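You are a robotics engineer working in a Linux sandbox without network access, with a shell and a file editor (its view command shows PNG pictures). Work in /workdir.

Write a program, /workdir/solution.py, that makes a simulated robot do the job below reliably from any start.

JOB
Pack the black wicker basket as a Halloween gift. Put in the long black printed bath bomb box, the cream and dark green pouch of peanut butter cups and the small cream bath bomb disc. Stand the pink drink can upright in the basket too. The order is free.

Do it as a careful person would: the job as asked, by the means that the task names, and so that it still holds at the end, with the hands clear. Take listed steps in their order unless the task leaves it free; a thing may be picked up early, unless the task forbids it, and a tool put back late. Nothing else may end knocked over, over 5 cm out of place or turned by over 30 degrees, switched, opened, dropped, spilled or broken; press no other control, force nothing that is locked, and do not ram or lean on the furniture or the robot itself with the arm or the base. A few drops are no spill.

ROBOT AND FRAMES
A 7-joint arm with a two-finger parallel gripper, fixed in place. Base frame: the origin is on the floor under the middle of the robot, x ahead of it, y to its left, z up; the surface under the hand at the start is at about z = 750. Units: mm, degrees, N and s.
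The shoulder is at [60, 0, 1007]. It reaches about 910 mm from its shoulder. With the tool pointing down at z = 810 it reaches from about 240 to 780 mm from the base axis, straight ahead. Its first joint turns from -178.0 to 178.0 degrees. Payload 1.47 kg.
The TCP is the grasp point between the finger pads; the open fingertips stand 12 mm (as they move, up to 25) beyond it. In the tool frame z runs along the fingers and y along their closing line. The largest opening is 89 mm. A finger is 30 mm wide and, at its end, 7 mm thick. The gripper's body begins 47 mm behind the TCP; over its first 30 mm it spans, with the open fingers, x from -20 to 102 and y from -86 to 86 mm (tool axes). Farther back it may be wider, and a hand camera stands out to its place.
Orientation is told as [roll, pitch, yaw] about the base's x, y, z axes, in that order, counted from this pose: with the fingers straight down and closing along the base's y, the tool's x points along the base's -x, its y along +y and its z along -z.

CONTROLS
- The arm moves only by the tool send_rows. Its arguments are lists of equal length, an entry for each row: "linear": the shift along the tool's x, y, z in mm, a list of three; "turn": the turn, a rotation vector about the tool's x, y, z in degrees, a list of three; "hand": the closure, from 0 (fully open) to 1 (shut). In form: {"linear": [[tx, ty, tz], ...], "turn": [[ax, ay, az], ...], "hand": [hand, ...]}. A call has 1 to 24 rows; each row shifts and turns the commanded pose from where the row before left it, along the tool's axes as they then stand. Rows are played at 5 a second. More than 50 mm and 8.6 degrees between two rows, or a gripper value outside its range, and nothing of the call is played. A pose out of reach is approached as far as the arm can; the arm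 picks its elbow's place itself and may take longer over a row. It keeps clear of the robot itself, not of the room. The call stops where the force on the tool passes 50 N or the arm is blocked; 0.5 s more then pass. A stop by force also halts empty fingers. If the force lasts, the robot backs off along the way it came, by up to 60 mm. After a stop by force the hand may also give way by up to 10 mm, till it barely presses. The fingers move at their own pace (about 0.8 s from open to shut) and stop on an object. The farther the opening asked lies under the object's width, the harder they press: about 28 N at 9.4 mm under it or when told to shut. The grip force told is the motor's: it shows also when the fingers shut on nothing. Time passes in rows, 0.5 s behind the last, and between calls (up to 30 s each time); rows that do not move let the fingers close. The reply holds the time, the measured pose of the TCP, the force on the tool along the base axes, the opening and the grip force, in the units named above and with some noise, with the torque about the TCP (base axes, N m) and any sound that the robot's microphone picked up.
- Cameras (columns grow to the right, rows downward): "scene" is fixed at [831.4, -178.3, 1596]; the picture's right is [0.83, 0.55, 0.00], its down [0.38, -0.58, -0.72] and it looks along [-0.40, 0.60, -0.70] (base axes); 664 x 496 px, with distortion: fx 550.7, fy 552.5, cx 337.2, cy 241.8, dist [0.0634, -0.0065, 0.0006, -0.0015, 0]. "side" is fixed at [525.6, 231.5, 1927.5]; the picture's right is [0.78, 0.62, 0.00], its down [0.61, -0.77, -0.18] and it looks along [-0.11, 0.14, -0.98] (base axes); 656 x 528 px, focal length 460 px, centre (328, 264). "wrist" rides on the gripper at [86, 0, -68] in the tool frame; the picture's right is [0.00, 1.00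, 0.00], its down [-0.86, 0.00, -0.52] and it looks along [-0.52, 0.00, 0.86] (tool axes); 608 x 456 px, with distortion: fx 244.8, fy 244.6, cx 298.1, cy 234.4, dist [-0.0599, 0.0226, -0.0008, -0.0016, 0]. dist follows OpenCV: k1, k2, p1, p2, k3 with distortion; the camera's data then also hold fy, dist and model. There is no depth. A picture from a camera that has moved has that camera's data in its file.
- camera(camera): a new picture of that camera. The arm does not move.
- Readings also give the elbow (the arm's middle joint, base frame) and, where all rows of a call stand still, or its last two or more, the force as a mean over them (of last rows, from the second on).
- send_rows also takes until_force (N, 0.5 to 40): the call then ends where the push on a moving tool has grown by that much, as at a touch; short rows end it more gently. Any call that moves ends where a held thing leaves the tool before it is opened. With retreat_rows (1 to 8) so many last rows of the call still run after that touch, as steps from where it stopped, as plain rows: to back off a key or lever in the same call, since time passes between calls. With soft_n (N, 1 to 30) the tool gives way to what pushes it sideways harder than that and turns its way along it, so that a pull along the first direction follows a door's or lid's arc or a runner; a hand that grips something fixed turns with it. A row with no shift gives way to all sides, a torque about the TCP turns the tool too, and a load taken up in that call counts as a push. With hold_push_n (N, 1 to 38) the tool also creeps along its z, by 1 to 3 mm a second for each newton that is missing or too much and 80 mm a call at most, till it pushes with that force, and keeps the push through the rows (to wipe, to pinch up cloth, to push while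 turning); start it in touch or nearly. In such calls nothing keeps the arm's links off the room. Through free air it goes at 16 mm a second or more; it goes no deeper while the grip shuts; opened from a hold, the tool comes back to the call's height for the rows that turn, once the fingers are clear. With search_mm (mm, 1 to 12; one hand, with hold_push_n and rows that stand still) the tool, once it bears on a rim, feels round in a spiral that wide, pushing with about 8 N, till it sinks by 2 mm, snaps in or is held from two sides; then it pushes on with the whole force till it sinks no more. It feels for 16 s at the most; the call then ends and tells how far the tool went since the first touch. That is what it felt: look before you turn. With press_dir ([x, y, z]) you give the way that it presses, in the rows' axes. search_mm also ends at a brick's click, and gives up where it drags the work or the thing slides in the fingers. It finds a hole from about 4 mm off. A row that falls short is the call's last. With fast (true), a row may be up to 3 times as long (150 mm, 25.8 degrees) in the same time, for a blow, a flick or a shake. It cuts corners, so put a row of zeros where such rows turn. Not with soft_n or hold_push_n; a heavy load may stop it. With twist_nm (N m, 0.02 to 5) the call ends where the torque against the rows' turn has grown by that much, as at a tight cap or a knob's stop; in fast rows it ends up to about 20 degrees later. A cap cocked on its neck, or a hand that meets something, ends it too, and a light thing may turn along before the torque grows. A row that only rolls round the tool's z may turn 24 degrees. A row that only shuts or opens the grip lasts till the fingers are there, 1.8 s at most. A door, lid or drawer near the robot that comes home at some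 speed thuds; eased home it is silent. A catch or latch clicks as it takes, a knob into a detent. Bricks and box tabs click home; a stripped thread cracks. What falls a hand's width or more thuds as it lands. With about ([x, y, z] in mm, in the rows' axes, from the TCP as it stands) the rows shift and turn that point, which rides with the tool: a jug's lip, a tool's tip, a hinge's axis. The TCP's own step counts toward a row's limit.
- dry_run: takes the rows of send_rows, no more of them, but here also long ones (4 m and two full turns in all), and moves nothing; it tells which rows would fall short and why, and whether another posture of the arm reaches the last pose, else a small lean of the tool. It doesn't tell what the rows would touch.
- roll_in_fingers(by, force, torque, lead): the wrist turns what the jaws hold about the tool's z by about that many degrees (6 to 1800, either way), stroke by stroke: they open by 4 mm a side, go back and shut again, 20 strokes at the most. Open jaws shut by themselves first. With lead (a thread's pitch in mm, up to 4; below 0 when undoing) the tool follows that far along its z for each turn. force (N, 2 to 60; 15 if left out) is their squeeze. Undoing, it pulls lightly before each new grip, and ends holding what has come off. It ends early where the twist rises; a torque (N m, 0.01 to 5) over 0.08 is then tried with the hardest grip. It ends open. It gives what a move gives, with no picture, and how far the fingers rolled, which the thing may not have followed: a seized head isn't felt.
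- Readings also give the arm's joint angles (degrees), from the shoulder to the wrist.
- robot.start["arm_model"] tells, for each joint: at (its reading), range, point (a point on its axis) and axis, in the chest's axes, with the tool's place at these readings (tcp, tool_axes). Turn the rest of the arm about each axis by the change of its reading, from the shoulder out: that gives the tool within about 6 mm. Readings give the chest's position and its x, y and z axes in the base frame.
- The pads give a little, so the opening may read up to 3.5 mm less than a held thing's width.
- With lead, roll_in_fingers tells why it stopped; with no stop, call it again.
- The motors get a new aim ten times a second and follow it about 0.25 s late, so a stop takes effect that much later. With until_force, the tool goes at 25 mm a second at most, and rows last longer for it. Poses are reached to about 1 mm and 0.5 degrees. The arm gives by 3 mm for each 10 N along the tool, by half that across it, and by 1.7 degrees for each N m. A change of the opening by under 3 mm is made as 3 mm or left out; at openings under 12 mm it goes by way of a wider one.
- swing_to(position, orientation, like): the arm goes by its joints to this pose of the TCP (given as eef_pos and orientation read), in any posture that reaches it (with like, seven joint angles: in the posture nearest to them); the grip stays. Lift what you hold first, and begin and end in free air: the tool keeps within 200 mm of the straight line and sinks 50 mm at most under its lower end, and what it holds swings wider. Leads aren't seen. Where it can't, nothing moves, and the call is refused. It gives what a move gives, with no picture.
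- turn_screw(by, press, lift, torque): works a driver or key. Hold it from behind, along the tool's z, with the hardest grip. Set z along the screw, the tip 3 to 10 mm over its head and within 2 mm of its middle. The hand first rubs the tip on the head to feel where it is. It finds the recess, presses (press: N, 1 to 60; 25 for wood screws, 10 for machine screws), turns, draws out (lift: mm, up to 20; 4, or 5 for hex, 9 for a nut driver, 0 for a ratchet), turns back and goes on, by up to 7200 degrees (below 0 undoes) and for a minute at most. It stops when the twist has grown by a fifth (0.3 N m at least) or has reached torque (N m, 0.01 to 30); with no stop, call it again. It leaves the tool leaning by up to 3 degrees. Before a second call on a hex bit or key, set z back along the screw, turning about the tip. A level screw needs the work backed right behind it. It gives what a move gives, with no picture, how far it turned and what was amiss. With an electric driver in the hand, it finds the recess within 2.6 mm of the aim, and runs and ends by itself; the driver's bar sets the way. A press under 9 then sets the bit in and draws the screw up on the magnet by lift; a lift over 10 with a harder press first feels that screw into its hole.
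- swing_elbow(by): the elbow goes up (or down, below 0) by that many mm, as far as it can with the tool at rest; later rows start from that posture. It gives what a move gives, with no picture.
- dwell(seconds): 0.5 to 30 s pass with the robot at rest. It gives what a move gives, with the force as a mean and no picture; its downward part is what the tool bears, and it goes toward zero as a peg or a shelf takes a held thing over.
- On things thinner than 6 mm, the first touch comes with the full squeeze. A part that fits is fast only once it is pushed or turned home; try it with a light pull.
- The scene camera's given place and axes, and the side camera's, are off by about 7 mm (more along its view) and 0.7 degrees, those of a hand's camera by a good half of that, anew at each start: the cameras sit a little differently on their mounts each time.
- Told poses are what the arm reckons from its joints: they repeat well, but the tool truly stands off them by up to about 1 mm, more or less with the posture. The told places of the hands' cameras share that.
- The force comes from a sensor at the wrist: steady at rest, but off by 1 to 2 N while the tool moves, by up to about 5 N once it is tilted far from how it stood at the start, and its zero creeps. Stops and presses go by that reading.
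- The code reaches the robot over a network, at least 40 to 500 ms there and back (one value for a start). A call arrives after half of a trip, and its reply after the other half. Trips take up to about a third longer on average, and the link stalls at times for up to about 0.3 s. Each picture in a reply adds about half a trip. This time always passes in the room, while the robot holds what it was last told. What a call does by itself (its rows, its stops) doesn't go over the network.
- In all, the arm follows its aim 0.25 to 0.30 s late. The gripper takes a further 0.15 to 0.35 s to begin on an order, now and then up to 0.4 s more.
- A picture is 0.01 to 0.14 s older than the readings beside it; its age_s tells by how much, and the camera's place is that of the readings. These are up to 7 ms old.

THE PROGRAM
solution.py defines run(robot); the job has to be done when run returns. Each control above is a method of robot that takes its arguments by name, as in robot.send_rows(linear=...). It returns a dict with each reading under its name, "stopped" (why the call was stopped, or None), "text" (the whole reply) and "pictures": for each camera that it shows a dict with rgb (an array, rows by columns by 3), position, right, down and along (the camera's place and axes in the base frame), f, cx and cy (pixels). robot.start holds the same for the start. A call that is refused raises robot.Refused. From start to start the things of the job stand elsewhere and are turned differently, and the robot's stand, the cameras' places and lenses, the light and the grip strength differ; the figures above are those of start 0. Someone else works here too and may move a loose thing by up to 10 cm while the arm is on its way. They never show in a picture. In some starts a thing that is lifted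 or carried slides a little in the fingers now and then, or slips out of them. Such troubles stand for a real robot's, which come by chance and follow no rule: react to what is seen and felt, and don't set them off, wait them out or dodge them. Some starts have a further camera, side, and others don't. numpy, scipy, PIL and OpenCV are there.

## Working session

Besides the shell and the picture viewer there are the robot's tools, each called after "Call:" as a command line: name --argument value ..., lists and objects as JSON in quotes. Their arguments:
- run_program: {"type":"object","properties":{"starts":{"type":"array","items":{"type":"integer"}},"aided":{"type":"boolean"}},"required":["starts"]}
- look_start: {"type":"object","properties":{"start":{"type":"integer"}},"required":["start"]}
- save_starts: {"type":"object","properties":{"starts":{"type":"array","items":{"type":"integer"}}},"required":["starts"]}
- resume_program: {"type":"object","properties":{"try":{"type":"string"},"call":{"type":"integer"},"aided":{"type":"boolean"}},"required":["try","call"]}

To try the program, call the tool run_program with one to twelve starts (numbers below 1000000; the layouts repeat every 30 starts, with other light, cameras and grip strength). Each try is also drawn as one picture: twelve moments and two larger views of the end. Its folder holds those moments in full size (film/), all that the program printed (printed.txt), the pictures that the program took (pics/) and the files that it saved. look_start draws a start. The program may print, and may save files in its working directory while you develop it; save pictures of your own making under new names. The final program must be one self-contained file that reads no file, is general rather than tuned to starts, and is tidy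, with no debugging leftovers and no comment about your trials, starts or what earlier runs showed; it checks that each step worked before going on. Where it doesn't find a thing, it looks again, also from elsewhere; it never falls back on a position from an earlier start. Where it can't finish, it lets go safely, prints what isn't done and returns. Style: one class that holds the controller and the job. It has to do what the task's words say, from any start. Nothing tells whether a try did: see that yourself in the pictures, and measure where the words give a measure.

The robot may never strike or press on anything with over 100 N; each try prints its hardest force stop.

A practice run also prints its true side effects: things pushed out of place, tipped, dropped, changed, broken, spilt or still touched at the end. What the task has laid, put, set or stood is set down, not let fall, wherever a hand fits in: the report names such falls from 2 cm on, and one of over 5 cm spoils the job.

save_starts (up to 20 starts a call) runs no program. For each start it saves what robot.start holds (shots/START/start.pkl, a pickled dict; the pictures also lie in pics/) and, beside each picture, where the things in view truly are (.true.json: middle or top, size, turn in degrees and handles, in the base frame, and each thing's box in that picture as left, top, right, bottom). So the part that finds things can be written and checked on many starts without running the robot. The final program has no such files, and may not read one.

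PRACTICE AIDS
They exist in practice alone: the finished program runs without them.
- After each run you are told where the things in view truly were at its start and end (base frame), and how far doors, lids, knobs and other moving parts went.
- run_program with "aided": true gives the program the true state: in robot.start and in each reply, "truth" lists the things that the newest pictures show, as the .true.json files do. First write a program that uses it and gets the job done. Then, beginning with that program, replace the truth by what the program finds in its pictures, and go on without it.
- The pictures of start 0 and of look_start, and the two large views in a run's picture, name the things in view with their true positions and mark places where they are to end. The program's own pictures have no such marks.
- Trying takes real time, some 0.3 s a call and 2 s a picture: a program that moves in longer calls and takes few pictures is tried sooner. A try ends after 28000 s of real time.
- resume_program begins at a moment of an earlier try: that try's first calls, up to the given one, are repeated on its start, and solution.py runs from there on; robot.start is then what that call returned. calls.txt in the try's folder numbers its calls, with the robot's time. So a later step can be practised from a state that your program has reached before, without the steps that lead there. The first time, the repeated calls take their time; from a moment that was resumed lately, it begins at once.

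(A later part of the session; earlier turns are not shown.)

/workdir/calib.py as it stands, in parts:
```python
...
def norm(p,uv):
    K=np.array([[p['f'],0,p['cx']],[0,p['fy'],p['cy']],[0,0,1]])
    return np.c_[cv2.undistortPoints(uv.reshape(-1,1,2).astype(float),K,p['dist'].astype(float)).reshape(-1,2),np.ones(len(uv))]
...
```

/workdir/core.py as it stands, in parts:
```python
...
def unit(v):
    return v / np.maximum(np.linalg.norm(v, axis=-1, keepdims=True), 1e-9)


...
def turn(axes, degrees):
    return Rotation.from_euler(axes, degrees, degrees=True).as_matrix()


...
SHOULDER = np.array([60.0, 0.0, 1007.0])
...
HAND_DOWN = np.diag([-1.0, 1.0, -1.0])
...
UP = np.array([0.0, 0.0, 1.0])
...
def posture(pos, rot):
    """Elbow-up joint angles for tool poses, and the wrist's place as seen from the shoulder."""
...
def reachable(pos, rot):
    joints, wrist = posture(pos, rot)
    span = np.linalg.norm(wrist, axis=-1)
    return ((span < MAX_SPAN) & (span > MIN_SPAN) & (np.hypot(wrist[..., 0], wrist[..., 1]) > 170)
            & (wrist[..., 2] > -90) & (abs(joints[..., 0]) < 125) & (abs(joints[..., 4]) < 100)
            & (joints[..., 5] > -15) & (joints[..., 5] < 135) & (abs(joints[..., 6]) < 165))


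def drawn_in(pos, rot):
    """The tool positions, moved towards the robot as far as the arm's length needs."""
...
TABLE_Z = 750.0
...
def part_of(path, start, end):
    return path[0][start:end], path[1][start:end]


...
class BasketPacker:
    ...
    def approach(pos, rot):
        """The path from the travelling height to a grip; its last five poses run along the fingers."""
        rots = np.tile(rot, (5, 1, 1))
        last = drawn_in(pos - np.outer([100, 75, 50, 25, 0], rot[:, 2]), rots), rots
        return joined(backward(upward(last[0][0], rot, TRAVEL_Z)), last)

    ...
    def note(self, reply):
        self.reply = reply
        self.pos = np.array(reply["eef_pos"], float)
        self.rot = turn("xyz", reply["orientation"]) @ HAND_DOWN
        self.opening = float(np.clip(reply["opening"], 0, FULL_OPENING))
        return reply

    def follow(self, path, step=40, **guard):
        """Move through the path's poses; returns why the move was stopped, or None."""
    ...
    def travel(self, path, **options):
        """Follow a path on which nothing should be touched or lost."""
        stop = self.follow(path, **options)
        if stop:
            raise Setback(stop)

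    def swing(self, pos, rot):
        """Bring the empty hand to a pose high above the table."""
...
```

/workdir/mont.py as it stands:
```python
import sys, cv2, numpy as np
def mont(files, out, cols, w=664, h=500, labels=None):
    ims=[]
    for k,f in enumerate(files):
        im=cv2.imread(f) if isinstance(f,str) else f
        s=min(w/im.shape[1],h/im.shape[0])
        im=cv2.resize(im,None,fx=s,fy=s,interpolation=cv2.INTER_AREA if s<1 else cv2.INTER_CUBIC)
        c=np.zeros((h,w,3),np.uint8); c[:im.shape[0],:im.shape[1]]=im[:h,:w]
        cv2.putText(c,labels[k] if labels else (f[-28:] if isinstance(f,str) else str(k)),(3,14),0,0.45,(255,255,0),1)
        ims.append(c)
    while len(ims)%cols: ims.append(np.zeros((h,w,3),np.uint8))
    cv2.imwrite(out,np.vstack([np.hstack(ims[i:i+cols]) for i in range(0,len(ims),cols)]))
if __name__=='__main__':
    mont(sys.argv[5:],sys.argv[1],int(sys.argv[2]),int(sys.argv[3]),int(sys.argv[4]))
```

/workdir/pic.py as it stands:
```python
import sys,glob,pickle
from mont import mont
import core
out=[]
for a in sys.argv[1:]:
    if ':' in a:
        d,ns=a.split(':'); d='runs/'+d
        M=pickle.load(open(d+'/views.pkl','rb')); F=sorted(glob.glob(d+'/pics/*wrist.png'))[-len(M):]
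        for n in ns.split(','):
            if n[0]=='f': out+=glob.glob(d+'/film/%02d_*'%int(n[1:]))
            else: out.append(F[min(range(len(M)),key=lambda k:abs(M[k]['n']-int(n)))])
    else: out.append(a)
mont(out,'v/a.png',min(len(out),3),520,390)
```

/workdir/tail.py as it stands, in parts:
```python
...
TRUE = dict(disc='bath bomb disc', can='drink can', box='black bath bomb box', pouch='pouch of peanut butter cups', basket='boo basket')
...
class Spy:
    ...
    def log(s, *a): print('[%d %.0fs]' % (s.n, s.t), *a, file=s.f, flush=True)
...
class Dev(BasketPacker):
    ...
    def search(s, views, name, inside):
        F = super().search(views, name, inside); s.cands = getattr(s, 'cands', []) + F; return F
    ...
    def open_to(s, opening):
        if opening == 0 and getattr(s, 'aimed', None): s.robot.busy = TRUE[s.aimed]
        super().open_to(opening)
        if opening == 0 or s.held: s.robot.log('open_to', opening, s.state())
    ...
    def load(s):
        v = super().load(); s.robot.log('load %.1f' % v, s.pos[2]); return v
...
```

View /workdir/v/a.png

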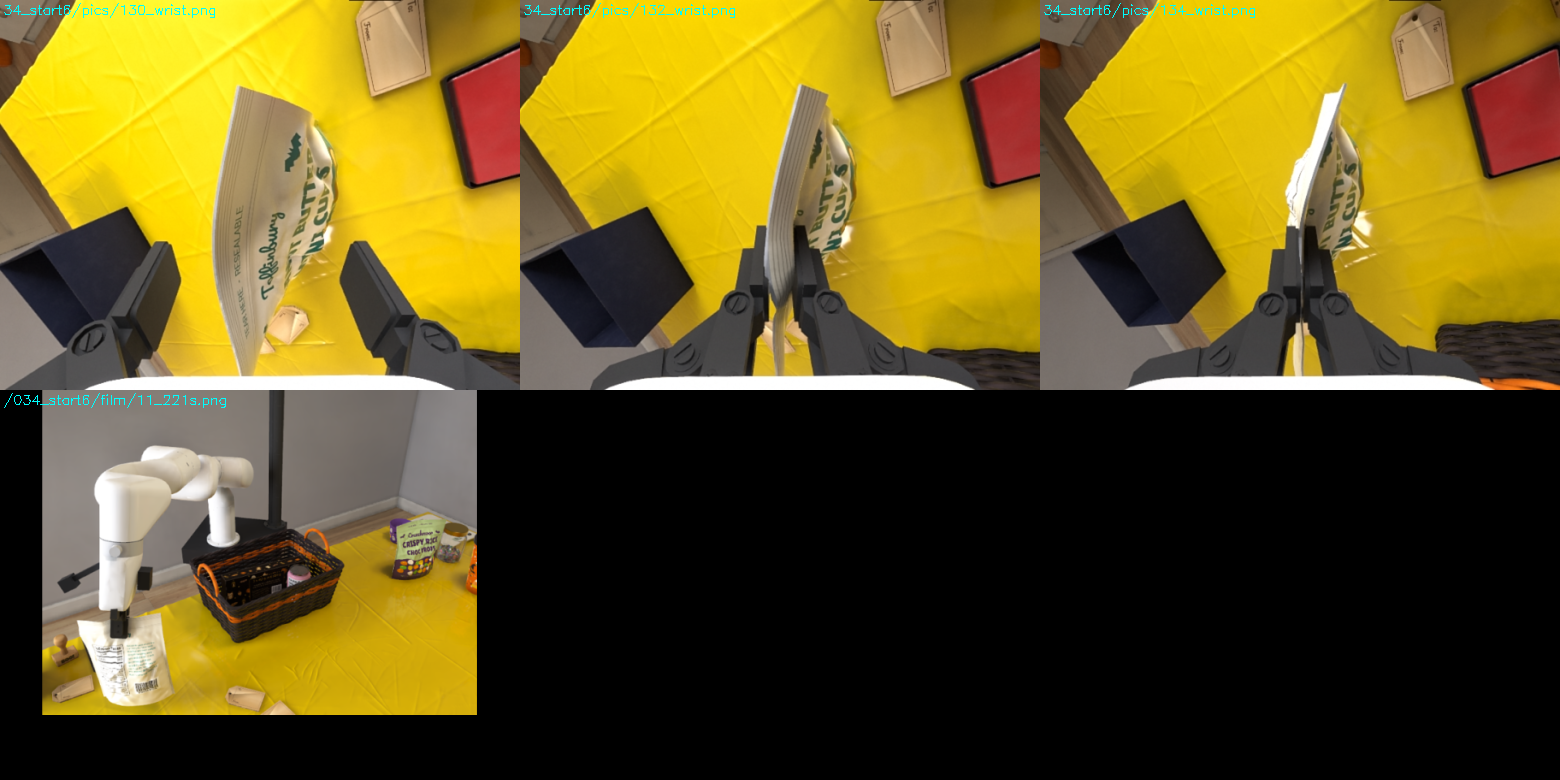

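```bash
cd /workdir && cat > e1.py <<'E'

def run(robot):
    spy = Spy(robot); d = Dev(spy); T = spy.th; N = spy.busy = TRUE['pouch']; opn = lambda o: BasketPacker.open_to(d, o); d.closure = 1.0
    def go(pos, rot, **k): return d.follow(([pos], [rot]), **k)
    def st(*a):
        L = BasketPacker.load(d); r = spy.camera(camera='wrist'); spy.log('RES', *a, d.pos, 'open', d.opening, 'load %.1f' % L, d.reply['mean force'], T[N]['centre'], 'inhand', d.rot.T @ (T[N]['centre'] - d.pos))
    try:
        st('start'); p, r = d.pos, d.rot
        for z in (983, 955, 935, 922):
            go(p * [1, 1, 0] + z * UP, r, step=10); st(z)
        opn(89); st('89')
    except Exception: spy.log(traceback.format_exc())
E
cat core.py tail.py e1.py > solution.py
```

```text
(no output)
```

Call:
resume_program --try "033_start6" --call 109 --aided true

```text
start 6: the program ran to its end; ended at 246 s after 17 calls; force stops 0; side effects: peanut pouch is still touched; picture: runs/035_start6/film.png
truly, at the start (base frame, mm): black bath bomb box middle [617.0, 472.0, 804.0], turned -102.0 degrees; boo basket middle [414.0, 244.0, 846.0], turned 135.0 degrees; pouch of peanut butter cups middle [838.0, 41.0, 847.0], turned -78.0 degrees; drink can middle [395.0, 635.0, 807.0], turned -143.0 degrees; basket top [414.0, 244.0, 756.0], turned 135.0 degrees; bath bomb disc middle [146.0, 426.0, 773.0], turned -178.0 degrees
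truly, at the end (base frame, mm): black bath bomb box middle [399.0, 236.0, 810.0], turned -54.0 degrees; boo basket middle [414.0, 244.0, 846.0], turned 135.0 degrees; pouch of peanut butter cups middle [514.0, 258.0, 872.0]; drink can middle [401.0, 337.0, 813.0], turned -158.0 degrees; basket top [414.0, 244.0, 756.0], turned 135.0 degrees; bath bomb disc middle [324.0, 258.0, 779.0], turned 137.0 degrees; bath bomb box flap middle [474.0, 134.0, 809.0], turned to -0.0 degrees (shut 0.0, open 150.0); wooden gift tag middle [764.0, 269.0, 752.0], turned 85.0 degrees; wooden gift tag middle [803.0, 343.0, 752.0], turned 143.0 degrees; ink pad middle [703.0, -89.0, 757.0], turned 135.0 degrees; ink pad lid middle [652.0, -140.0, 753.0], turned to 180.0 degrees (shut 0.0, open 180.0)
truly, parts that move: ink pad lid turns from 0 (shut) to 180 (open) degrees: 180 at the start, 180 to 180 on the way, 180 at the end; bath bomb box flap turns from 0 (shut) to 150 (open) degrees: 0 at the start, 0 to 0 on the way, -0 at the end
```

```bash
cd /workdir && cut -c1-250 runs/035_start6/log.txt | tail -8; python3 pic.py runs/035_start6/pics/*wrist.png
```

```text
[2 228s] RES start [ 491.7  241.4 1180.3] open 2.3 load 2.3 [-0.06, 0.23, -2.32] [488.0, 244.0, 1108.0] inhand [-17.2   0.8  70.4]
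[5 234s] RES 983 [491.9 241.4 983.8] open 2.3 load 2.5 [0.22, 0.24, -2.48] [488.0, 248.0, 911.0] inhand [-20.2  -1.9  70.3]
[8 237s] RES 955 [492.  241.1 954.9] open 2.3 load 1.8 [0.42, 0.06, -1.81] [485.0, 250.0, 883.0] inhand [-23.8  -1.3  68.8]
[11 240s] RES 935 [491.9 242.5 935. ] open 2.3 load 2.0 [-0.03, 0.46, -1.97] [485.0, 251.0, 863.0] inhand [-23.3  -1.   69. ]
[14 242s] RES 922 [492.1 241.2 922.3] open 2.3 load -0.2 [-0.18, 0.8, 0.25] [486.0, 251.0, 853.0] inhand [-23.2  -2.6  66.3]
[17 246s] RES 89 [492.2 241.  920.9] open 87.6 load 2.6 [-0.54, 0.04, -2.59] [514.0, 258.0, 872.0] inhand [ -5.1 -27.7  48.6]
```

View /workdir/v/a.png

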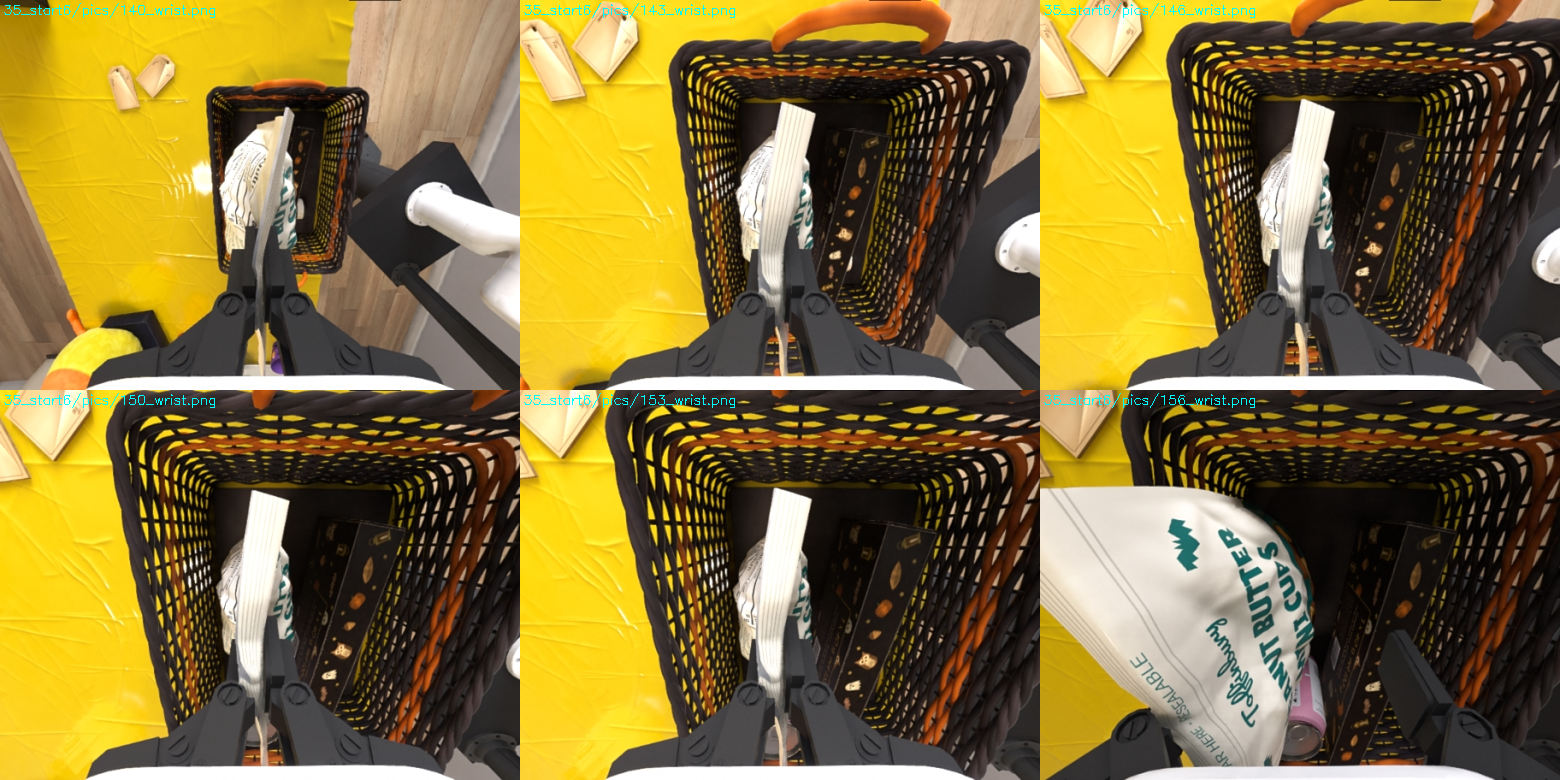

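```bash
cd /workdir && cat > e1.py <<'E'

def run(robot):
    spy = Spy(robot); d = Dev(spy); T = spy.th; N = spy.busy = TRUE['pouch']; opn = lambda o: BasketPacker.open_to(d, o); d.closure = 1.0
    def go(pos, rot, **k): return d.follow(([pos], [rot]), **k)
    def st(*a, pic=False):
        L = BasketPacker.load(d)
        if pic or N not in T: spy.camera(camera='wrist')
        spy.log('RES', *a, d.pos, 'open', d.opening, 'load %.1f' % L, d.reply['mean force'], T[N]['centre'], 'inhand', d.rot.T @ (T[N]['centre'] - d.pos)); return L
    def free(tag):
        go(p + 50 * UP, r, step=13); return st('CHECK ' + tag, pic=True) < 1
    try:
        st('start'); r = d.rot; p = d.pos * [1, 1, 0] + 922 * UP; go(p, r, step=20)
        for o in (12, 20, 35): opn(o); st('o', o)
        if free('part open'): return
        go(p, r, step=13); opn(0); opn(20); opn(0); opn(20); st('pump')
        if free('pump'): return
        for dip in (15, 30, 45):
            go(p - dip * UP, r, step=8); st('dip', dip, pic=True)
            if free('dip20 %d' % dip): return
        for dx in (40, -40):
            go(p - 10 * UP, r, step=13); go(p - 10 * UP + dx * r[:, 0], r, step=8); st('dx', dx); go(p - 10 * UP, r, step=8)
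            if free('dx %d' % dx): return
    except Exception: spy.log(traceback.format_exc())
E
cat core.py tail.py e1.py > solution.py
```

```text
(no output)
```

Call:
resume_program --try "033_start6" --call 109 --aided true

```text
start 6: the program ran to its end; ended at 297 s after 52 calls; force stops 0; side effects: peanut pouch is still touched; picture: runs/036_start6/film.png
truly, at the start (base frame, mm): black bath bomb box middle [617.0, 472.0, 804.0], turned -102.0 degrees; boo basket middle [414.0, 244.0, 846.0], turned 135.0 degrees; pouch of peanut butter cups middle [838.0, 41.0, 847.0], turned -78.0 degrees; drink can middle [395.0, 635.0, 807.0], turned -143.0 degrees; basket top [414.0, 244.0, 756.0], turned 135.0 degrees; bath bomb disc middle [146.0, 426.0, 773.0], turned -178.0 degrees
truly, at the end (base frame, mm): black bath bomb box middle [399.0, 236.0, 810.0], turned -54.0 degrees; boo basket middle [414.0, 244.0, 846.0], turned 135.0 degrees; pouch of peanut butter cups middle [486.0, 248.0, 904.0]; drink can middle [401.0, 337.0, 813.0], turned -158.0 degrees; bath bomb disc middle [324.0, 258.0, 779.0], turned 137.0 degrees; bath bomb box flap middle [474.0, 134.0, 809.0], turned to 0.0 degrees (shut 0.0, open 150.0); wooden gift tag middle [764.0, 269.0, 752.0], turned 85.0 degrees; wooden gift tag middle [803.0, 343.0, 752.0], turned 143.0 degrees; ink pad middle [703.0, -89.0, 757.0], turned 135.0 degrees
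truly, parts that move: bath bomb box flap turns from 0 (shut) to 150 (open) degrees: 0 at the start, 0 to 0 on the way, 0 at the end; ink pad lid turns from 0 (shut) to 180 (open) degrees: 180 at the start, 180 to 180 on the way, 180 at the end
```

```bash
cd /workdir && cut -c1-200 runs/036_start6/log.txt | tail -18; python3 pic.py $(ls runs/036_start6/pics/*wrist.png | head -6)
```

```text
[1 228s] RES start [ 491.7  241.4 1180.3] open 2.3 load 2.3 [-0.06, 0.23, -2.32] [488.0, 244.0, 1107.0] inhand [-17.4   0.8  71.4]
[4 234s] RES o 12 [492.2 241.8 921.1] open 11.3 load 0.7 [0.04, 0.71, -0.65] [489.0, 247.0, 852.0] inhand [-18.   -1.3  67. ]
[6 236s] RES o 20 [492.2 241.8 920.6] open 20.0 load 1.2 [-0.02, 0.68, -1.17] [491.0, 249.0, 854.0] inhand [-17.5  -4.1  64.5]
[8 239s] RES o 35 [491.8 241.7 920.4] open 33.6 load 2.0 [0.08, 0.6, -2.01] [493.0, 250.0, 854.0] inhand [-16.5  -6.7  64.5]
[11 242s] RES CHECK part open [492.  241.5 972.6] open 33.6 load 2.1 [0.15, 0.38, -2.07] [494.0, 251.0, 909.0] inhand [-16.6  -8.2  61.6]
[17 251s] RES pump [491.4 241.3 922. ] open 20.0 load 2.4 [0.25, 0.34, -2.36] [488.0, 245.0, 858.0] inhand [-16.2  -0.1  62.1]
[20 254s] RES CHECK pump [491.3 241.6 972.1] open 19.7 load 2.2 [-0.14, 0.52, -2.2] [488.0, 248.0, 907.0] inhand [-18.2  -2.1  62.9]
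[23 258s] RES dip 15 [491.6 241.3 907.8] open 20.0 load -0.0 [0.19, 0.1, 0.01] [493.0, 239.0, 850.0] inhand [-7.6  0.7 57.4]
[26 261s] RES CHECK dip20 15 [491.9 241.1 971.1] open 19.1 load 2.0 [0.12, 0.43, -2.05] [492.0, 240.0, 909.0] inhand [-10.5   0.4  61.2]
[29 265s] RES dip 30 [492.1 242.2 893.4] open 19.1 load -2.9 [-0.18, 0.3, 2.91] [489.0, 244.0, 846.0] inhand [-11.6   0.8  46.1]
[32 269s] RES CHECK dip20 30 [491.  240.9 970.2] open 18.8 load 2.1 [0.21, 0.54, -2.11] [488.0, 245.0, 907.0] inhand [-16.1  -0.6  61.3]
[35 273s] RES dip 45 [492.8 242.6 880.8] open 20.3 load -5.0 [0.02, 0.34, 5.02] [488.0, 240.0, 840.0] inhand [-8.8  5.4 39.8]
[38 277s] RES CHECK dip20 45 [490.6 240.8 968.6] open 19.7 load 2.6 [0.38, 0.71, -2.57] [487.0, 244.0, 909.0] inhand [-15.3   0.4  57.8]
[41 282s] RES dx 40 [520.1 213.6 918.9] open 19.1 load 1.9 [0.24, 0.63, -1.93] [513.0, 223.0, 851.0] inhand [-23.5  -1.6  64.8]
[45 286s] RES CHECK dx 40 [492.  241.6 971.3] open 19.7 load 2.0 [0.45, 0.35, -1.96] [486.0, 249.0, 903.0] inhand [-21.4  -1.   65.5]
[48 292s] RES dx -40 [464.3 269.3 904.5] open 20.0 load -0.2 [1.04, -0.41, 0.17] [473.0, 259.0, 850.0] inhand [ 3.5  1.1 56. ]
[52 296s] RES CHECK dx -40 [491.  241.  971.7] open 19.1 load 1.9 [0.14, 0.39, -1.87] [486.0, 248.0, 903.0] inhand [-20.6  -1.5  66.1]
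```

```bash
cd /workdir; python3 - <<'E'
import cv2,glob,numpy as np
F=sorted(glob.glob('runs/036_start6/pics/*wrist.png')); print(len(F))
T=[cv2.resize(cv2.imread(f)[200:456,200:420],None,fx=2,fy=2,interpolation=cv2.INTER_CUBIC) for f in [F[0],F[1],F[4],F[6]]]
cv2.imwrite('v/a.png',np.hstack(T))
E
```

```text
10
```

View /workdir/v/a.png

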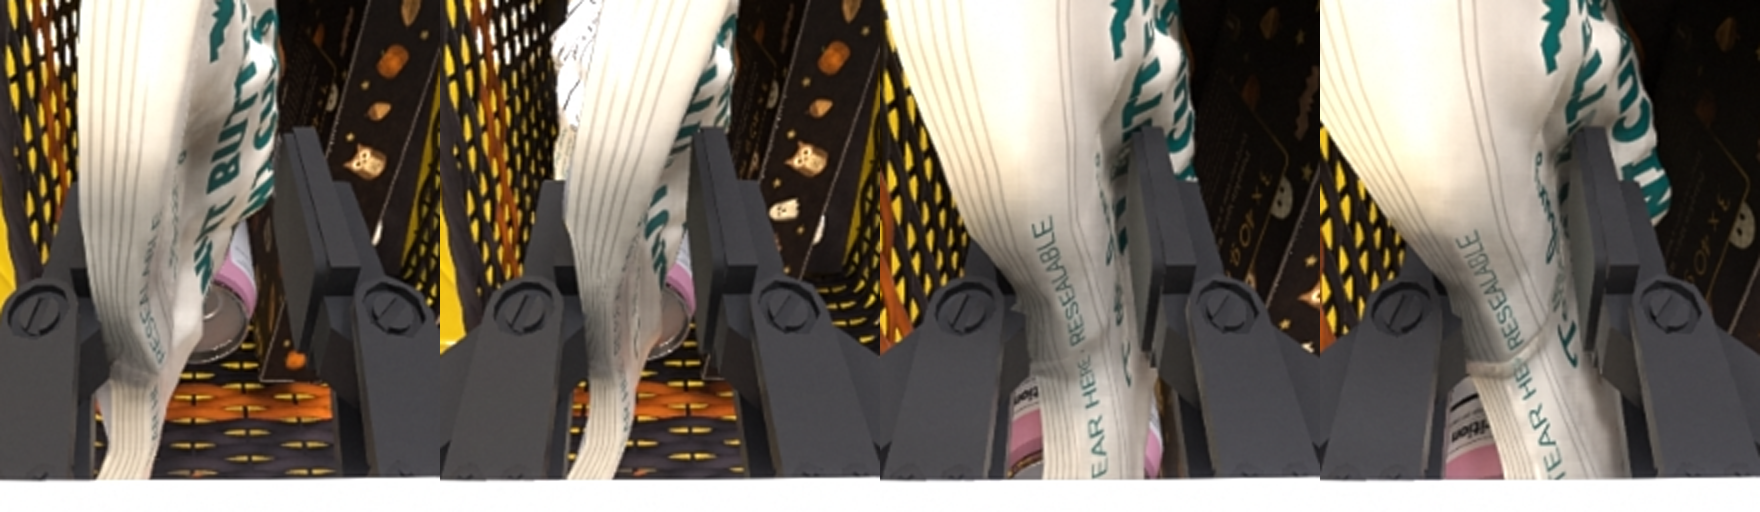

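```bash
cd /workdir && python3 - <<'E'
import glob,re
for d in sorted(glob.glob('runs/*')):
    try: L=open(d+'/log.txt').read().split('\n')
    except: continue
    for i,l in enumerate(L):
        if 'PLAN' in l and 'pouch' in l:
            m=re.search(r'tilt (-?\d+) lean (-?\d+)',l); rest=[]
            for x in L[i+1:]:
                if 'PLAN' in x: break
                rest.append(x)
            o=d[5:]+' '+(m.group(0) if m else '')
            for x in rest:
                k=re.match(r'\[(\d+) (\d+)s\] (open_to 0|lower|open_to 89.0) tcp \[([^]]*)\] open ([\d.]+)',x)
                if k:
                    s=re.search(r'slide \[([^]]*)\]',x)
                    o+=' | %s t%s z%.0f o%s s%s'%(k.group(3)[-5:],k.group(2),float(k.group(4).split()[2]),k.group(5),s and s.group(1).split()[2])
                elif 'left the' in x and 'STOP' in x: o+=' | LEFT '+x.split(']')[0]
            if '|' in o: print(o[:150])
E
```

```text
007_start0 tilt 0 lean 0 | _to 0 t230 z928 o1.8 sNone |  89.0 t267 z1130 o88.9 sNone
007_start1 tilt 5 lean -36 | _to 0 t280 z927 o2.1 sNone |  89.0 t317 z1130 o88.8 sNone
007_start3 tilt 0 lean 0 | _to 0 t232 z927 o1.6 sNone | LEFT [122 234s |  89.0 t236 z1038 o88.7 sNone |  89.0 t258 z1190 o88.7 sNone
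007_start3 tilt 0 lean 0 |  89.0 t285 z1028 o88.7 sNone
008_start15 tilt 15 lean 0 | _to 0 t216 z928 o1.6 s1.9 | LEFT [101 218s
008_start15 tilt 15 lean 0 | _to 0 t279 z928 o1.6 s1.8
008_start2 tilt 10 lean 0 | _to 0 t223 z927 o1.5 s0.2
008_start25 tilt 0 lean 0 | _to 0 t211 z928 o1.6 s1.1
008_start3 tilt 0 lean 0 | _to 0 t284 z928 o1.6 s2.9
009_start10 tilt 40 lean 0 | _to 0 t159 z928 o1.6 s1.1
009_start11 tilt 25 lean 0 | _to 0 t299 z928 o1.5 s1.7
009_start4 tilt 35 lean 3 | _to 0 t221 z928 o1.6 s3.
009_start4 tilt 10 lean 0 | _to 0 t322 z929 o1.6 s2.3
009_start4 tilt 15 lean 0 | _to 0 t419 z928 o1.6 s1.8
009_start4 tilt 5 lean -6 | _to 0 t514 z928 o2.0 s5.4 | LEFT [241 516s
009_start4 tilt 10 lean 0 | _to 0 t586 z928 o1.6 s5.7 | LEFT [280 589s
009_start4 tilt 0 lean 0 | _to 0 t652 z928 o1.3 s7. | LEFT [318 655s
009_start4 tilt 0 lean 0 | _to 0 t719 z929 o1.6 s9.3 | LEFT [355 721s
009_start4 tilt 0 lean 0 | _to 0 t787 z928 o1.6 s8.3 | LEFT [393 788s
009_start5 tilt 20 lean 0 | _to 0 t342 z928 o1.6 s4.1
009_start6 tilt 0 lean -33 | LEFT [98 229s | _to 0 t229 z928 o13.6 s-14.1
009_start6 tilt 0 lean -18 | _to 0 t298 z928 o1.7 s2.6 | LEFT [141 314s
009_start7 tilt 10 lean 0 | _to 0 t238 z928 o1.6 s2.6
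009_start8 tilt 0 lean 0 | _to 0 t218 z928 o3.2 s0.5
009_start9 tilt 0 lean 0 | _to 0 t534 z928 o1.8 s2.4
011_start12 tilt 15 lean 0 | _to 0 t222 z912 o1.6 s2.8 | lower t232 z1164 o1.6 s14.9 |  89.0 t247 z920 o88.4 s6.4
011_start13 tilt -5 lean -12 | _to 0 t234 z914 o1.9 s2.8 | lower t244 z1184 o1.6 s23. |  89.0 t261 z909 o88.8 s-4.2
011_start14 tilt 15 lean 0 | _to 0 t299 z912 o1.5 s2.4 | lower t307 z1165 o1.3 s15.8 |  89.0 t322 z921 o88.3 s9.2
011_start16 tilt 10 lean 0 | _to 0 t287 z909 o1.8 s1.3 | lower t295 z1163 o1.8 s17.3 |  89.0 t313 z905 o88.9 s-2.2
011_start17 tilt 20 lean 0 | _to 0 t210 z915 o1.5 s1.8 | lower t218 z1167 o1.5 s16.3 |  89.0 t235 z912 o88.8 s-4.9
011_start18 tilt 20 lean 0 | _to 0 t207 z914 o1.6 s0.8 | lower t213 z1168 o1.6 s13.2 |  89.0 t228 z923 o88.3 s6.7
011_start19 tilt 0 lean 0 | _to 0 t311 z905 o2.0 s1.2 | lower t319 z1158 o1.6 s8.7 |  89.0 t337 z906 o88.9 s-0.4
011_start20 tilt 15 lean -15 | _to 0 t232 z911 o1.5 s-1.3 | lower t244 z1180 o1.5 s1.8 |  89.0 t261 z913 o88.9 s-6.5
033_start10 tilt 35 lean -6 | _to 0 t298 z927 o1.6 s1.2 | lower t307 z1178 o1.6 s21.9 |  89.0 t324 z923 o88.8 s8.2
033_start11 tilt 20 lean 0 | _to 0 t232 z927 o1.5 s1.2 | lower t242 z1182 o1.5 s33.1 |  89.0 t259 z922 o88.8 s-4.9
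033_start12 tilt 15 lean 0 | _to 0 t230 z928 o1.6 s4. | lower t238 z1180 o1.6 s19.4 |  89.0 t253 z931 o88.8 s3.7
033_start14 tilt 15 lean 0 | _to 0 t227 z927 o1.5 s1.5 | lower t238 z1179 o1.5 s11.8 |  89.0 t255 z926 o88.8 s-0.6
033_start20 tilt 40 lean -3 | _to 0 t304 z928 o1.5 s-0.4 | lower t312 z1181 o1.5 s12.1 |  89.0 t328 z934 o88.9 s3.8
033_start6 tilt 10 lean -18 | _to 0 t217 z927 o4.1 s-7.2 | lower t227 z1180 o2.0 s-7.4 |  89.0 t243 z922 o87.9 s-43.5
033_start9 tilt 0 lean 0 | _to 0 t339 z927 o1.8 s1.4 | lower t352 z1179 o1.0 s16.6 |  89.0 t370 z922 o88.9 s-8.3
```

```bash
cd /workdir && cat > e1.py <<'E'

DZ = 0
def run(robot):
    spy = Spy(robot); d = Dev(spy); T = spy.th; N = spy.busy = TRUE['pouch']; opn = lambda o: BasketPacker.open_to(d, o)
    def go(pos, rot, **k): return d.follow(([pos], [rot]), **k)
    def st(*a, pic=False):
        L = BasketPacker.load(d)
        if pic or N not in T: spy.camera(camera='wrist')
        spy.log('RES', *a, d.pos, 'open', d.opening, 'load %.1f' % L, 'below %.0f' % (d.pos[2] - T[N]['centre'][2]), np.subtract(T[N].get('foot_top_z', 0), d.pos[2])); return L
    try:
        st('start', pic=True); spy.log(T[N]); r = d.rot; p = d.pos + DZ * UP; go(p, r); opn(0); st('closed', pic=True)
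        q = p + [-60, 0, 45]; go(q, r, step=13)
        for k in range(6): st('hang', pic=k in (0, 5)); spy.dwell(seconds=3)
        for k in range(2):
            go(q + [-120, 0, 150], r, step=28); st('up'); go(q, r, step=28); st('back', pic=True)
    except Exception: spy.log(traceback.format_exc())
E
cat core.py tail.py e1.py > solution.py
```

```text
(no output)
```

Call:
resume_program --try "033_start12" --call 105 --aided true

```text
start 12: the program ran to its end; ended at 280 s after 30 calls; force stops 0; side effects: peanut pouch is still touched; picture: runs/037_start12/film.png
truly, at the start (base frame, mm): black bath bomb box middle [547.0, 596.0, 804.0], turned -164.0 degrees; boo basket middle [484.0, 244.0, 846.0], turned 135.0 degrees; pouch of peanut butter cups middle [793.0, 127.0, 847.0], turned 171.0 degrees; drink can middle [300.0, 505.0, 807.0], turned 69.0 degrees; basket top [484.0, 244.0, 756.0], turned 135.0 degrees; bath bomb disc middle [269.0, 378.0, 773.0], turned 136.0 degrees
truly, at the end (base frame, mm): black bath bomb box middle [461.0, 228.0, 810.0], turned -63.0 degrees; boo basket middle [484.0, 244.0, 846.0], turned 135.0 degrees; pouch of peanut butter cups middle [742.0, 128.0, 858.0]; drink can middle [483.0, 328.0, 813.0], turned 39.0 degrees; basket top [484.0, 244.0, 756.0], turned 135.0 degrees; bath bomb disc middle [375.0, 271.0, 779.0], turned 15.0 degrees; wooden gift tag middle [834.0, 269.0, 752.0], turned 85.0 degrees; ink pad middle [774.0, -89.0, 757.0], turned 135.0 degrees; wooden gift tag middle [873.0, 343.0, 752.0], turned 143.0 degrees; ink pad lid middle [723.0, -140.0, 753.0], turned to 180.0 degrees (shut 0.0, open 180.0); wooden gift tag middle [891.0, -120.0, 752.0], turned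 129.0 degrees; boo stamp middle [810.0, -194.0, 786.0], turned 145.0 degrees
truly, parts that move: bath bomb box flap turns from 0 (shut) to 150 (open) degrees: 0 at the start, 0 to 0 on the way, 0 at the end; ink pad lid turns from 0 (shut) to 180 (open) degrees: 180 at the start, 180 to 180 on the way, 180 at the end
```

```bash
cd /workdir && cut -c1-260 runs/037_start12/log.txt | tail -18; python3 - <<'E'
import cv2,glob,numpy as np
F=sorted(glob.glob('runs/037_start12/pics/*wrist.png')); print(len(F))
T=[cv2.resize(cv2.imread(f)[60:456,210:400],None,fx=1.5,fy=1.5,interpolation=cv2.INTER_CUBIC) for f in F]
cv2.imwrite('v/a.png',np.hstack(T))
E
```

```text
[2 228s] RES start [790.3 126.4 928. ] open 88.8 load -0.3 below 81 [-178.   17.]
[2 228s] {'name': 'pouch of peanut butter cups', 'centre': [793.0, 127.0, 847.0], 'size': [165.0, 73.0, 195.0], 'yaw': 171.0, 'tilt': 0, 'foot_top_z': [750.0, 945.0]}
[5 232s] RES closed [790.3 126.4 928. ] open 1.6 load -0.3 below 83 -928.0
[8 235s] RES hang [730.8 126.  972.5] open 1.6 load 2.1 below 94 -972.5
[10 240s] RES hang [730.8 126.  972.5] open 1.6 load 2.1 below 94 -972.5
[12 245s] RES hang [730.9 126.  972.6] open 1.6 load 2.1 below 100 -972.6
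[14 250s] RES hang [730.8 126.  972.5] open 1.6 load 1.8 below 116 -972.5
[16 255s] RES hang [730.8 126.  972.5] open 1.2 load 1.8 below 116 -972.5
[19 260s] RES hang [730.8 126.  972.5] open 1.2 load 1.8 below 116 -972.5
[22 268s] RES up [ 610.7  124.6 1122.5] open 1.2 load 1.8 below 106 -1122.5
[25 272s] RES back [729.5 127.6 974.3] open 1.2 load 2.1 below 113 -974.3
[27 276s] RES up [ 610.9  125.3 1122.2] open 1.2 load 1.9 below 109 -1122.2
[30 279s] RES back [730.4 127.5 972.1] open 1.2 load 2.1 below 114 -972.1
6
```

View /workdir/v/a.png

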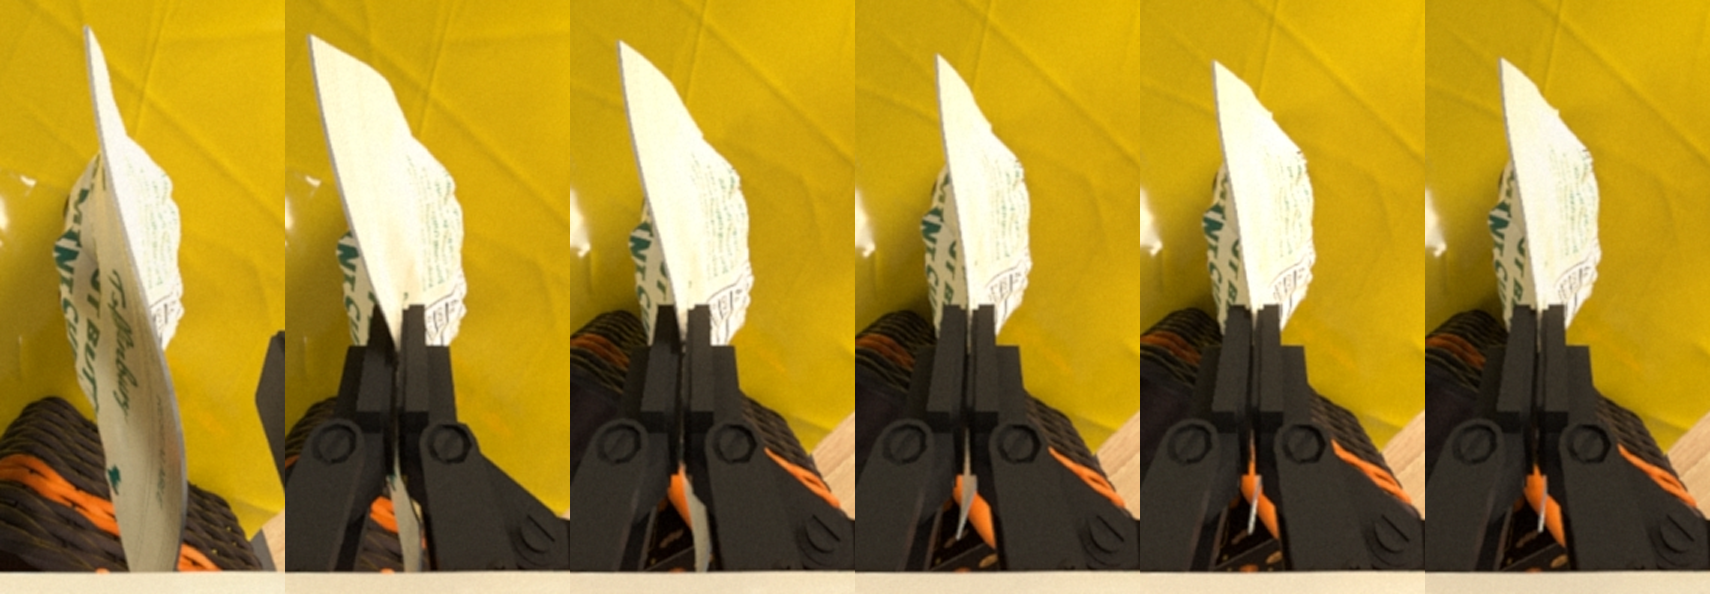

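```bash
cd /workdir && cat > e1.py <<'E'

def run(robot):
    spy = Spy(robot); d = Dev(spy); T = spy.th; N = spy.busy = TRUE['pouch']; opn = lambda o: BasketPacker.open_to(d, o); d.closure = 1.0
    def go(pos, rot, **k): return d.follow(([pos], [rot]), **k)
    def st(*a, pic=False):
        L = BasketPacker.load(d)
        if pic or N not in T: spy.camera(camera='wrist')
        spy.log('RES', *a, d.pos, 'open', d.opening, 'load %.1f' % L, d.reply['mean force'], T[N]['centre'], 'inhand', d.rot.T @ (T[N]['centre'] - d.pos)); return L
    def free(tag):
        go(p + 50 * UP, r, step=13); return st('CHECK ' + tag, pic=True) < 1
    def rows(steps, **k): d.note(spy.send_rows(linear=[(d.rot.T @ x).tolist() for x in steps], turn=[[0, 0, 0]] * len(steps), hand=[d.closure] * len(steps), **k))
    try:
        st('start'); r = d.rot; p = d.pos * [1, 1, 0] + 922 * UP; go(p, r, step=20); opn(89); st('open')
        for a in (40, -40):
            go(p + 10 * UP, r, step=13); go(p + 10 * UP, r @ turn('z', a)); st('spin', a)
            if free('spin %d' % a): return
        for a in (35, -35):
            go(p + 25 * UP, r @ turn('x', a)); st('lean', a, pic=True)
            if free('lean %d' % a): return
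        for dy in (-45, 45):
            go(p, r, step=13); go(p + dy * r[:, 1], r, step=8); st('dy', dy, pic=True)
            if free('dy %d' % dy): return
        for amp in (30, 60):
            go(p - 15 * UP, r, step=13); rows([amp * UP, -amp * UP] * 4, fast=True); st('shake', amp)
            if free('shake %d' % amp): return
    except Exception: spy.log(traceback.format_exc())
E
cat core.py tail.py e1.py > solution.py
```

```text
(no output)
```

Call:
resume_program --try "033_start6" --call 109 --aided true

```text
start 6: the program ran to its end; ended at 296 s after 54 calls; force stops 0; side effects: peanut pouch is still touched; picture: runs/038_start6/film.png
truly, at the start (base frame, mm): black bath bomb box middle [617.0, 472.0, 804.0], turned -102.0 degrees; boo basket middle [414.0, 244.0, 846.0], turned 135.0 degrees; pouch of peanut butter cups middle [838.0, 41.0, 847.0], turned -78.0 degrees; drink can middle [395.0, 635.0, 807.0], turned -143.0 degrees; basket top [414.0, 244.0, 756.0], turned 135.0 degrees; bath bomb disc middle [146.0, 426.0, 773.0], turned -178.0 degrees
truly, at the end (base frame, mm): black bath bomb box middle [399.0, 236.0, 810.0], turned -54.0 degrees; boo basket middle [414.0, 245.0, 846.0], turned 135.0 degrees; pouch of peanut butter cups middle [520.0, 255.0, 922.0]; drink can middle [401.0, 338.0, 813.0], turned -158.0 degrees; basket top [414.0, 245.0, 756.0], turned 135.0 degrees; bath bomb disc middle [324.0, 258.0, 779.0], turned 137.0 degrees; bath bomb box flap middle [474.0, 134.0, 809.0], turned to -0.0 degrees (shut 0.0, open 150.0); wooden gift tag middle [764.0, 269.0, 752.0], turned 85.0 degrees; wooden gift tag middle [803.0, 343.0, 752.0], turned 143.0 degrees; ink pad middle [703.0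, -89.0, 757.0], turned 135.0 degrees
truly, parts that move: bath bomb box flap turns from 0 (shut) to 150 (open) degrees: 0 at the start, 0 to 0 on the way, -0 at the end; ink pad lid turns from 0 (shut) to 180 (open) degrees: 180 at the start, 180 to 180 on the way, 180 at the end
```

```bash
cd /workdir && cut -c1-200 runs/038_start6/log.txt | tail -22
```

```text
[1 228s] RES start [ 491.7  241.4 1180.3] open 2.3 load 2.3 [-0.06, 0.23, -2.32] [488.0, 244.0, 1107.0] inhand [-17.4   0.8  71.4]
[4 235s] RES open [492.2 241.8 920.9] open 87.6 load 2.7 [0.15, 0.06, -2.72] [510.0, 266.0, 864.0] inhand [-14.4 -29.7  55.2]
[7 239s] RES spin 40 [492.3 242.  931.7] open 87.3 load 2.0 [0.56, 0.57, -1.99] [525.0, 237.0, 877.0] inhand [ -0.2 -25.6  58.6]
[10 242s] RES CHECK spin 40 [491.3 241.5 972. ] open 87.3 load 1.9 [-0.26, 0.36, -1.85] [512.0, 263.0, 920.0] inhand [ -9.4 -29.9  51.1]
[13 247s] RES spin -40 [492.3 241.2 932.2] open 86.7 load 1.9 [-0.09, 0.07, -1.86] [489.0, 271.0, 877.0] inhand [-13.4 -35.5  50. ]
[16 250s] RES CHECK spin -40 [491.5 241.3 972.2] open 87.6 load 2.4 [0.13, 0.39, -2.43] [515.0, 262.0, 920.0] inhand [ -7.  -31.3  51.7]
[19 253s] RES lean 35 [492.1 241.9 946.4] open 87.3 load 2.1 [-0.38, 0.2, -2.15] [500.0, 246.0, 910.0] inhand [-3.8 14.  34.5]
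[22 256s] RES CHECK lean 35 [491.7 241.2 972.7] open 87.6 load 2.1 [-0.14, 0.03, -2.1] [514.0, 262.0, 921.0] inhand [ -8.  -30.6  51. ]
[25 259s] RES lean -35 [491.4 240.6 946.8] open 87.6 load 2.4 [0.12, 0.41, -2.4] [510.0, 251.0, 874.0] inhand [ -7.1 -58.2  48.1]
[28 262s] RES CHECK lean -35 [491.9 242.1 971.6] open 87.6 load 2.3 [-0.04, 0.41, -2.31] [515.0, 262.0, 920.0] inhand [ -6.8 -30.7  51. ]
[32 267s] RES dy -45 [523.6 273.6 921.9] open 87.3 load 2.6 [-0.54, -0.36, -2.62] [525.0, 274.0, 878.0] inhand [-7.  -1.  43.4]
[35 270s] RES CHECK dy -45 [491.7 241.6 972.3] open 87.6 load 2.0 [0.17, 0.01, -1.96] [515.0, 262.0, 920.0] inhand [ -7.1 -31.3  51.6]
[39 275s] RES dy 45 [459.4 209.2 921.3] open 87.3 load 2.0 [0.21, 0.31, -2.02] [486.0, 234.0, 869.0] inhand [ -8.  -36.2  51.8]
[42 279s] RES CHECK dy 45 [491.4 241.3 971.7] open 87.6 load 2.1 [0.2, 0.67, -2.11] [514.0, 262.0, 920.0] inhand [ -7.7 -30.6  51.1]
[45 284s] RES shake 30 [491.7 241.8 907.3] open 87.3 load 1.9 [-0.17, 0.16, -1.95] [511.0, 259.0, 856.0] inhand [ -7.5 -26.   50.7]
[48 287s] RES CHECK shake 30 [491.9 241.1 972. ] open 87.6 load 2.0 [0.14, 0.15, -1.96] [515.0, 261.0, 920.0] inhand [ -7.1 -30.6  51.5]
[51 293s] RES shake 60 [491.3 241.4 906.9] open 87.6 load 1.8 [0.14, 0.23, -1.75] [518.0, 255.0, 857.0] inhand [  0.6 -28.2  50.9]
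[54 296s] RES CHECK shake 60 [491.5 241.8 972.2] open 87.6 load 2.2 [-0.09, 0.59, -2.22] [520.0, 255.0, 923.0] inhand [  1.8 -29.7  50.2]
```

```bash
cd /workdir && cat > e2.py <<'E'

VARIANT = dict(tilt=10, lean=18, skew=0, dz=7)
def run(robot):
    spy = Spy(robot); d = Dev(spy); T = spy.th; N = spy.busy = TRUE['pouch']; opn = lambda o: BasketPacker.open_to(d, o); V = Record(**VARIANT)
    def go(pos, rot, **k): return d.follow((drawn_in(np.array([pos]), rot[None]), [rot]), **k)
    out = []
    def st(tag):
        L = BasketPacker.load(d)
        out.append('%s o%.1f L%.1f b%.0f' % (tag, d.opening, L, (sq @ (r0.T if tag == 'closed' else d.rot.T) @ (d.pos - T[N]['centre']))[2] if 0 else d.pos[2] - T[N]['centre'][2])); return L
    try:
        t = T[N]; F = turn('z', t['yaw']); p = np.array(t['centre']) * [1, 1, 0] + (TABLE_Z + 177 + V.dz) * UP
        opts = [(F @ turn('xz', [a * V.lean, y + b * V.skew]) @ turn('y', c * V.tilt) @ HAND_DOWN, F @ turn('z', y + b * V.skew) @ turn('y', c * V.tilt) @ HAND_DOWN)
                for y in (0, 180) for a in (1, -1) for b in (1, -1) for c in ((1, -1) if V.tilt < 12 else (1,))]
        r0, sq = min([o for o in opts if reachable(p, o[0])], key=lambda o: np.linalg.norm(posture(p, o[0])[1]) + 0.05 * abs(posture(p, o[0])[0][6]))
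        path = d.approach(p, r0); d.swing(path[0][0], r0); d.travel(part_of(path, 0, -4)); spy.camera(camera='wrist'); d.travel(part_of(path, -4, None), until_force=5)
        opn(0); st('closed'); spy.camera(camera='wrist')
        inward = -unit((p - SHOULDER) * [1, 1, 0]); go(p + 45 * UP, r0, step=13); st('lift')
        q = p + 90 * inward; go(q + 150 * UP, sq, step=28); st('high'); spy.dwell(seconds=6); go(p + 60 * UP, sq, step=14); st('back')
        q = d.pos.copy(); d.follow(([q * [1, 1, 0] + 917 * UP], [sq]), step=3, until_force=3); st('down'); opn(89); go(d.pos + 50 * UP, sq, step=13); L = st('up')
        spy.log('RES', 'HOOK' if L > 1.2 else 'free', *out)
    except Exception as e: spy.log('RES FAIL', repr(e)[:60], *out)
E
cat core.py tail.py e2.py > solution.py
```

```text
(no output)
```

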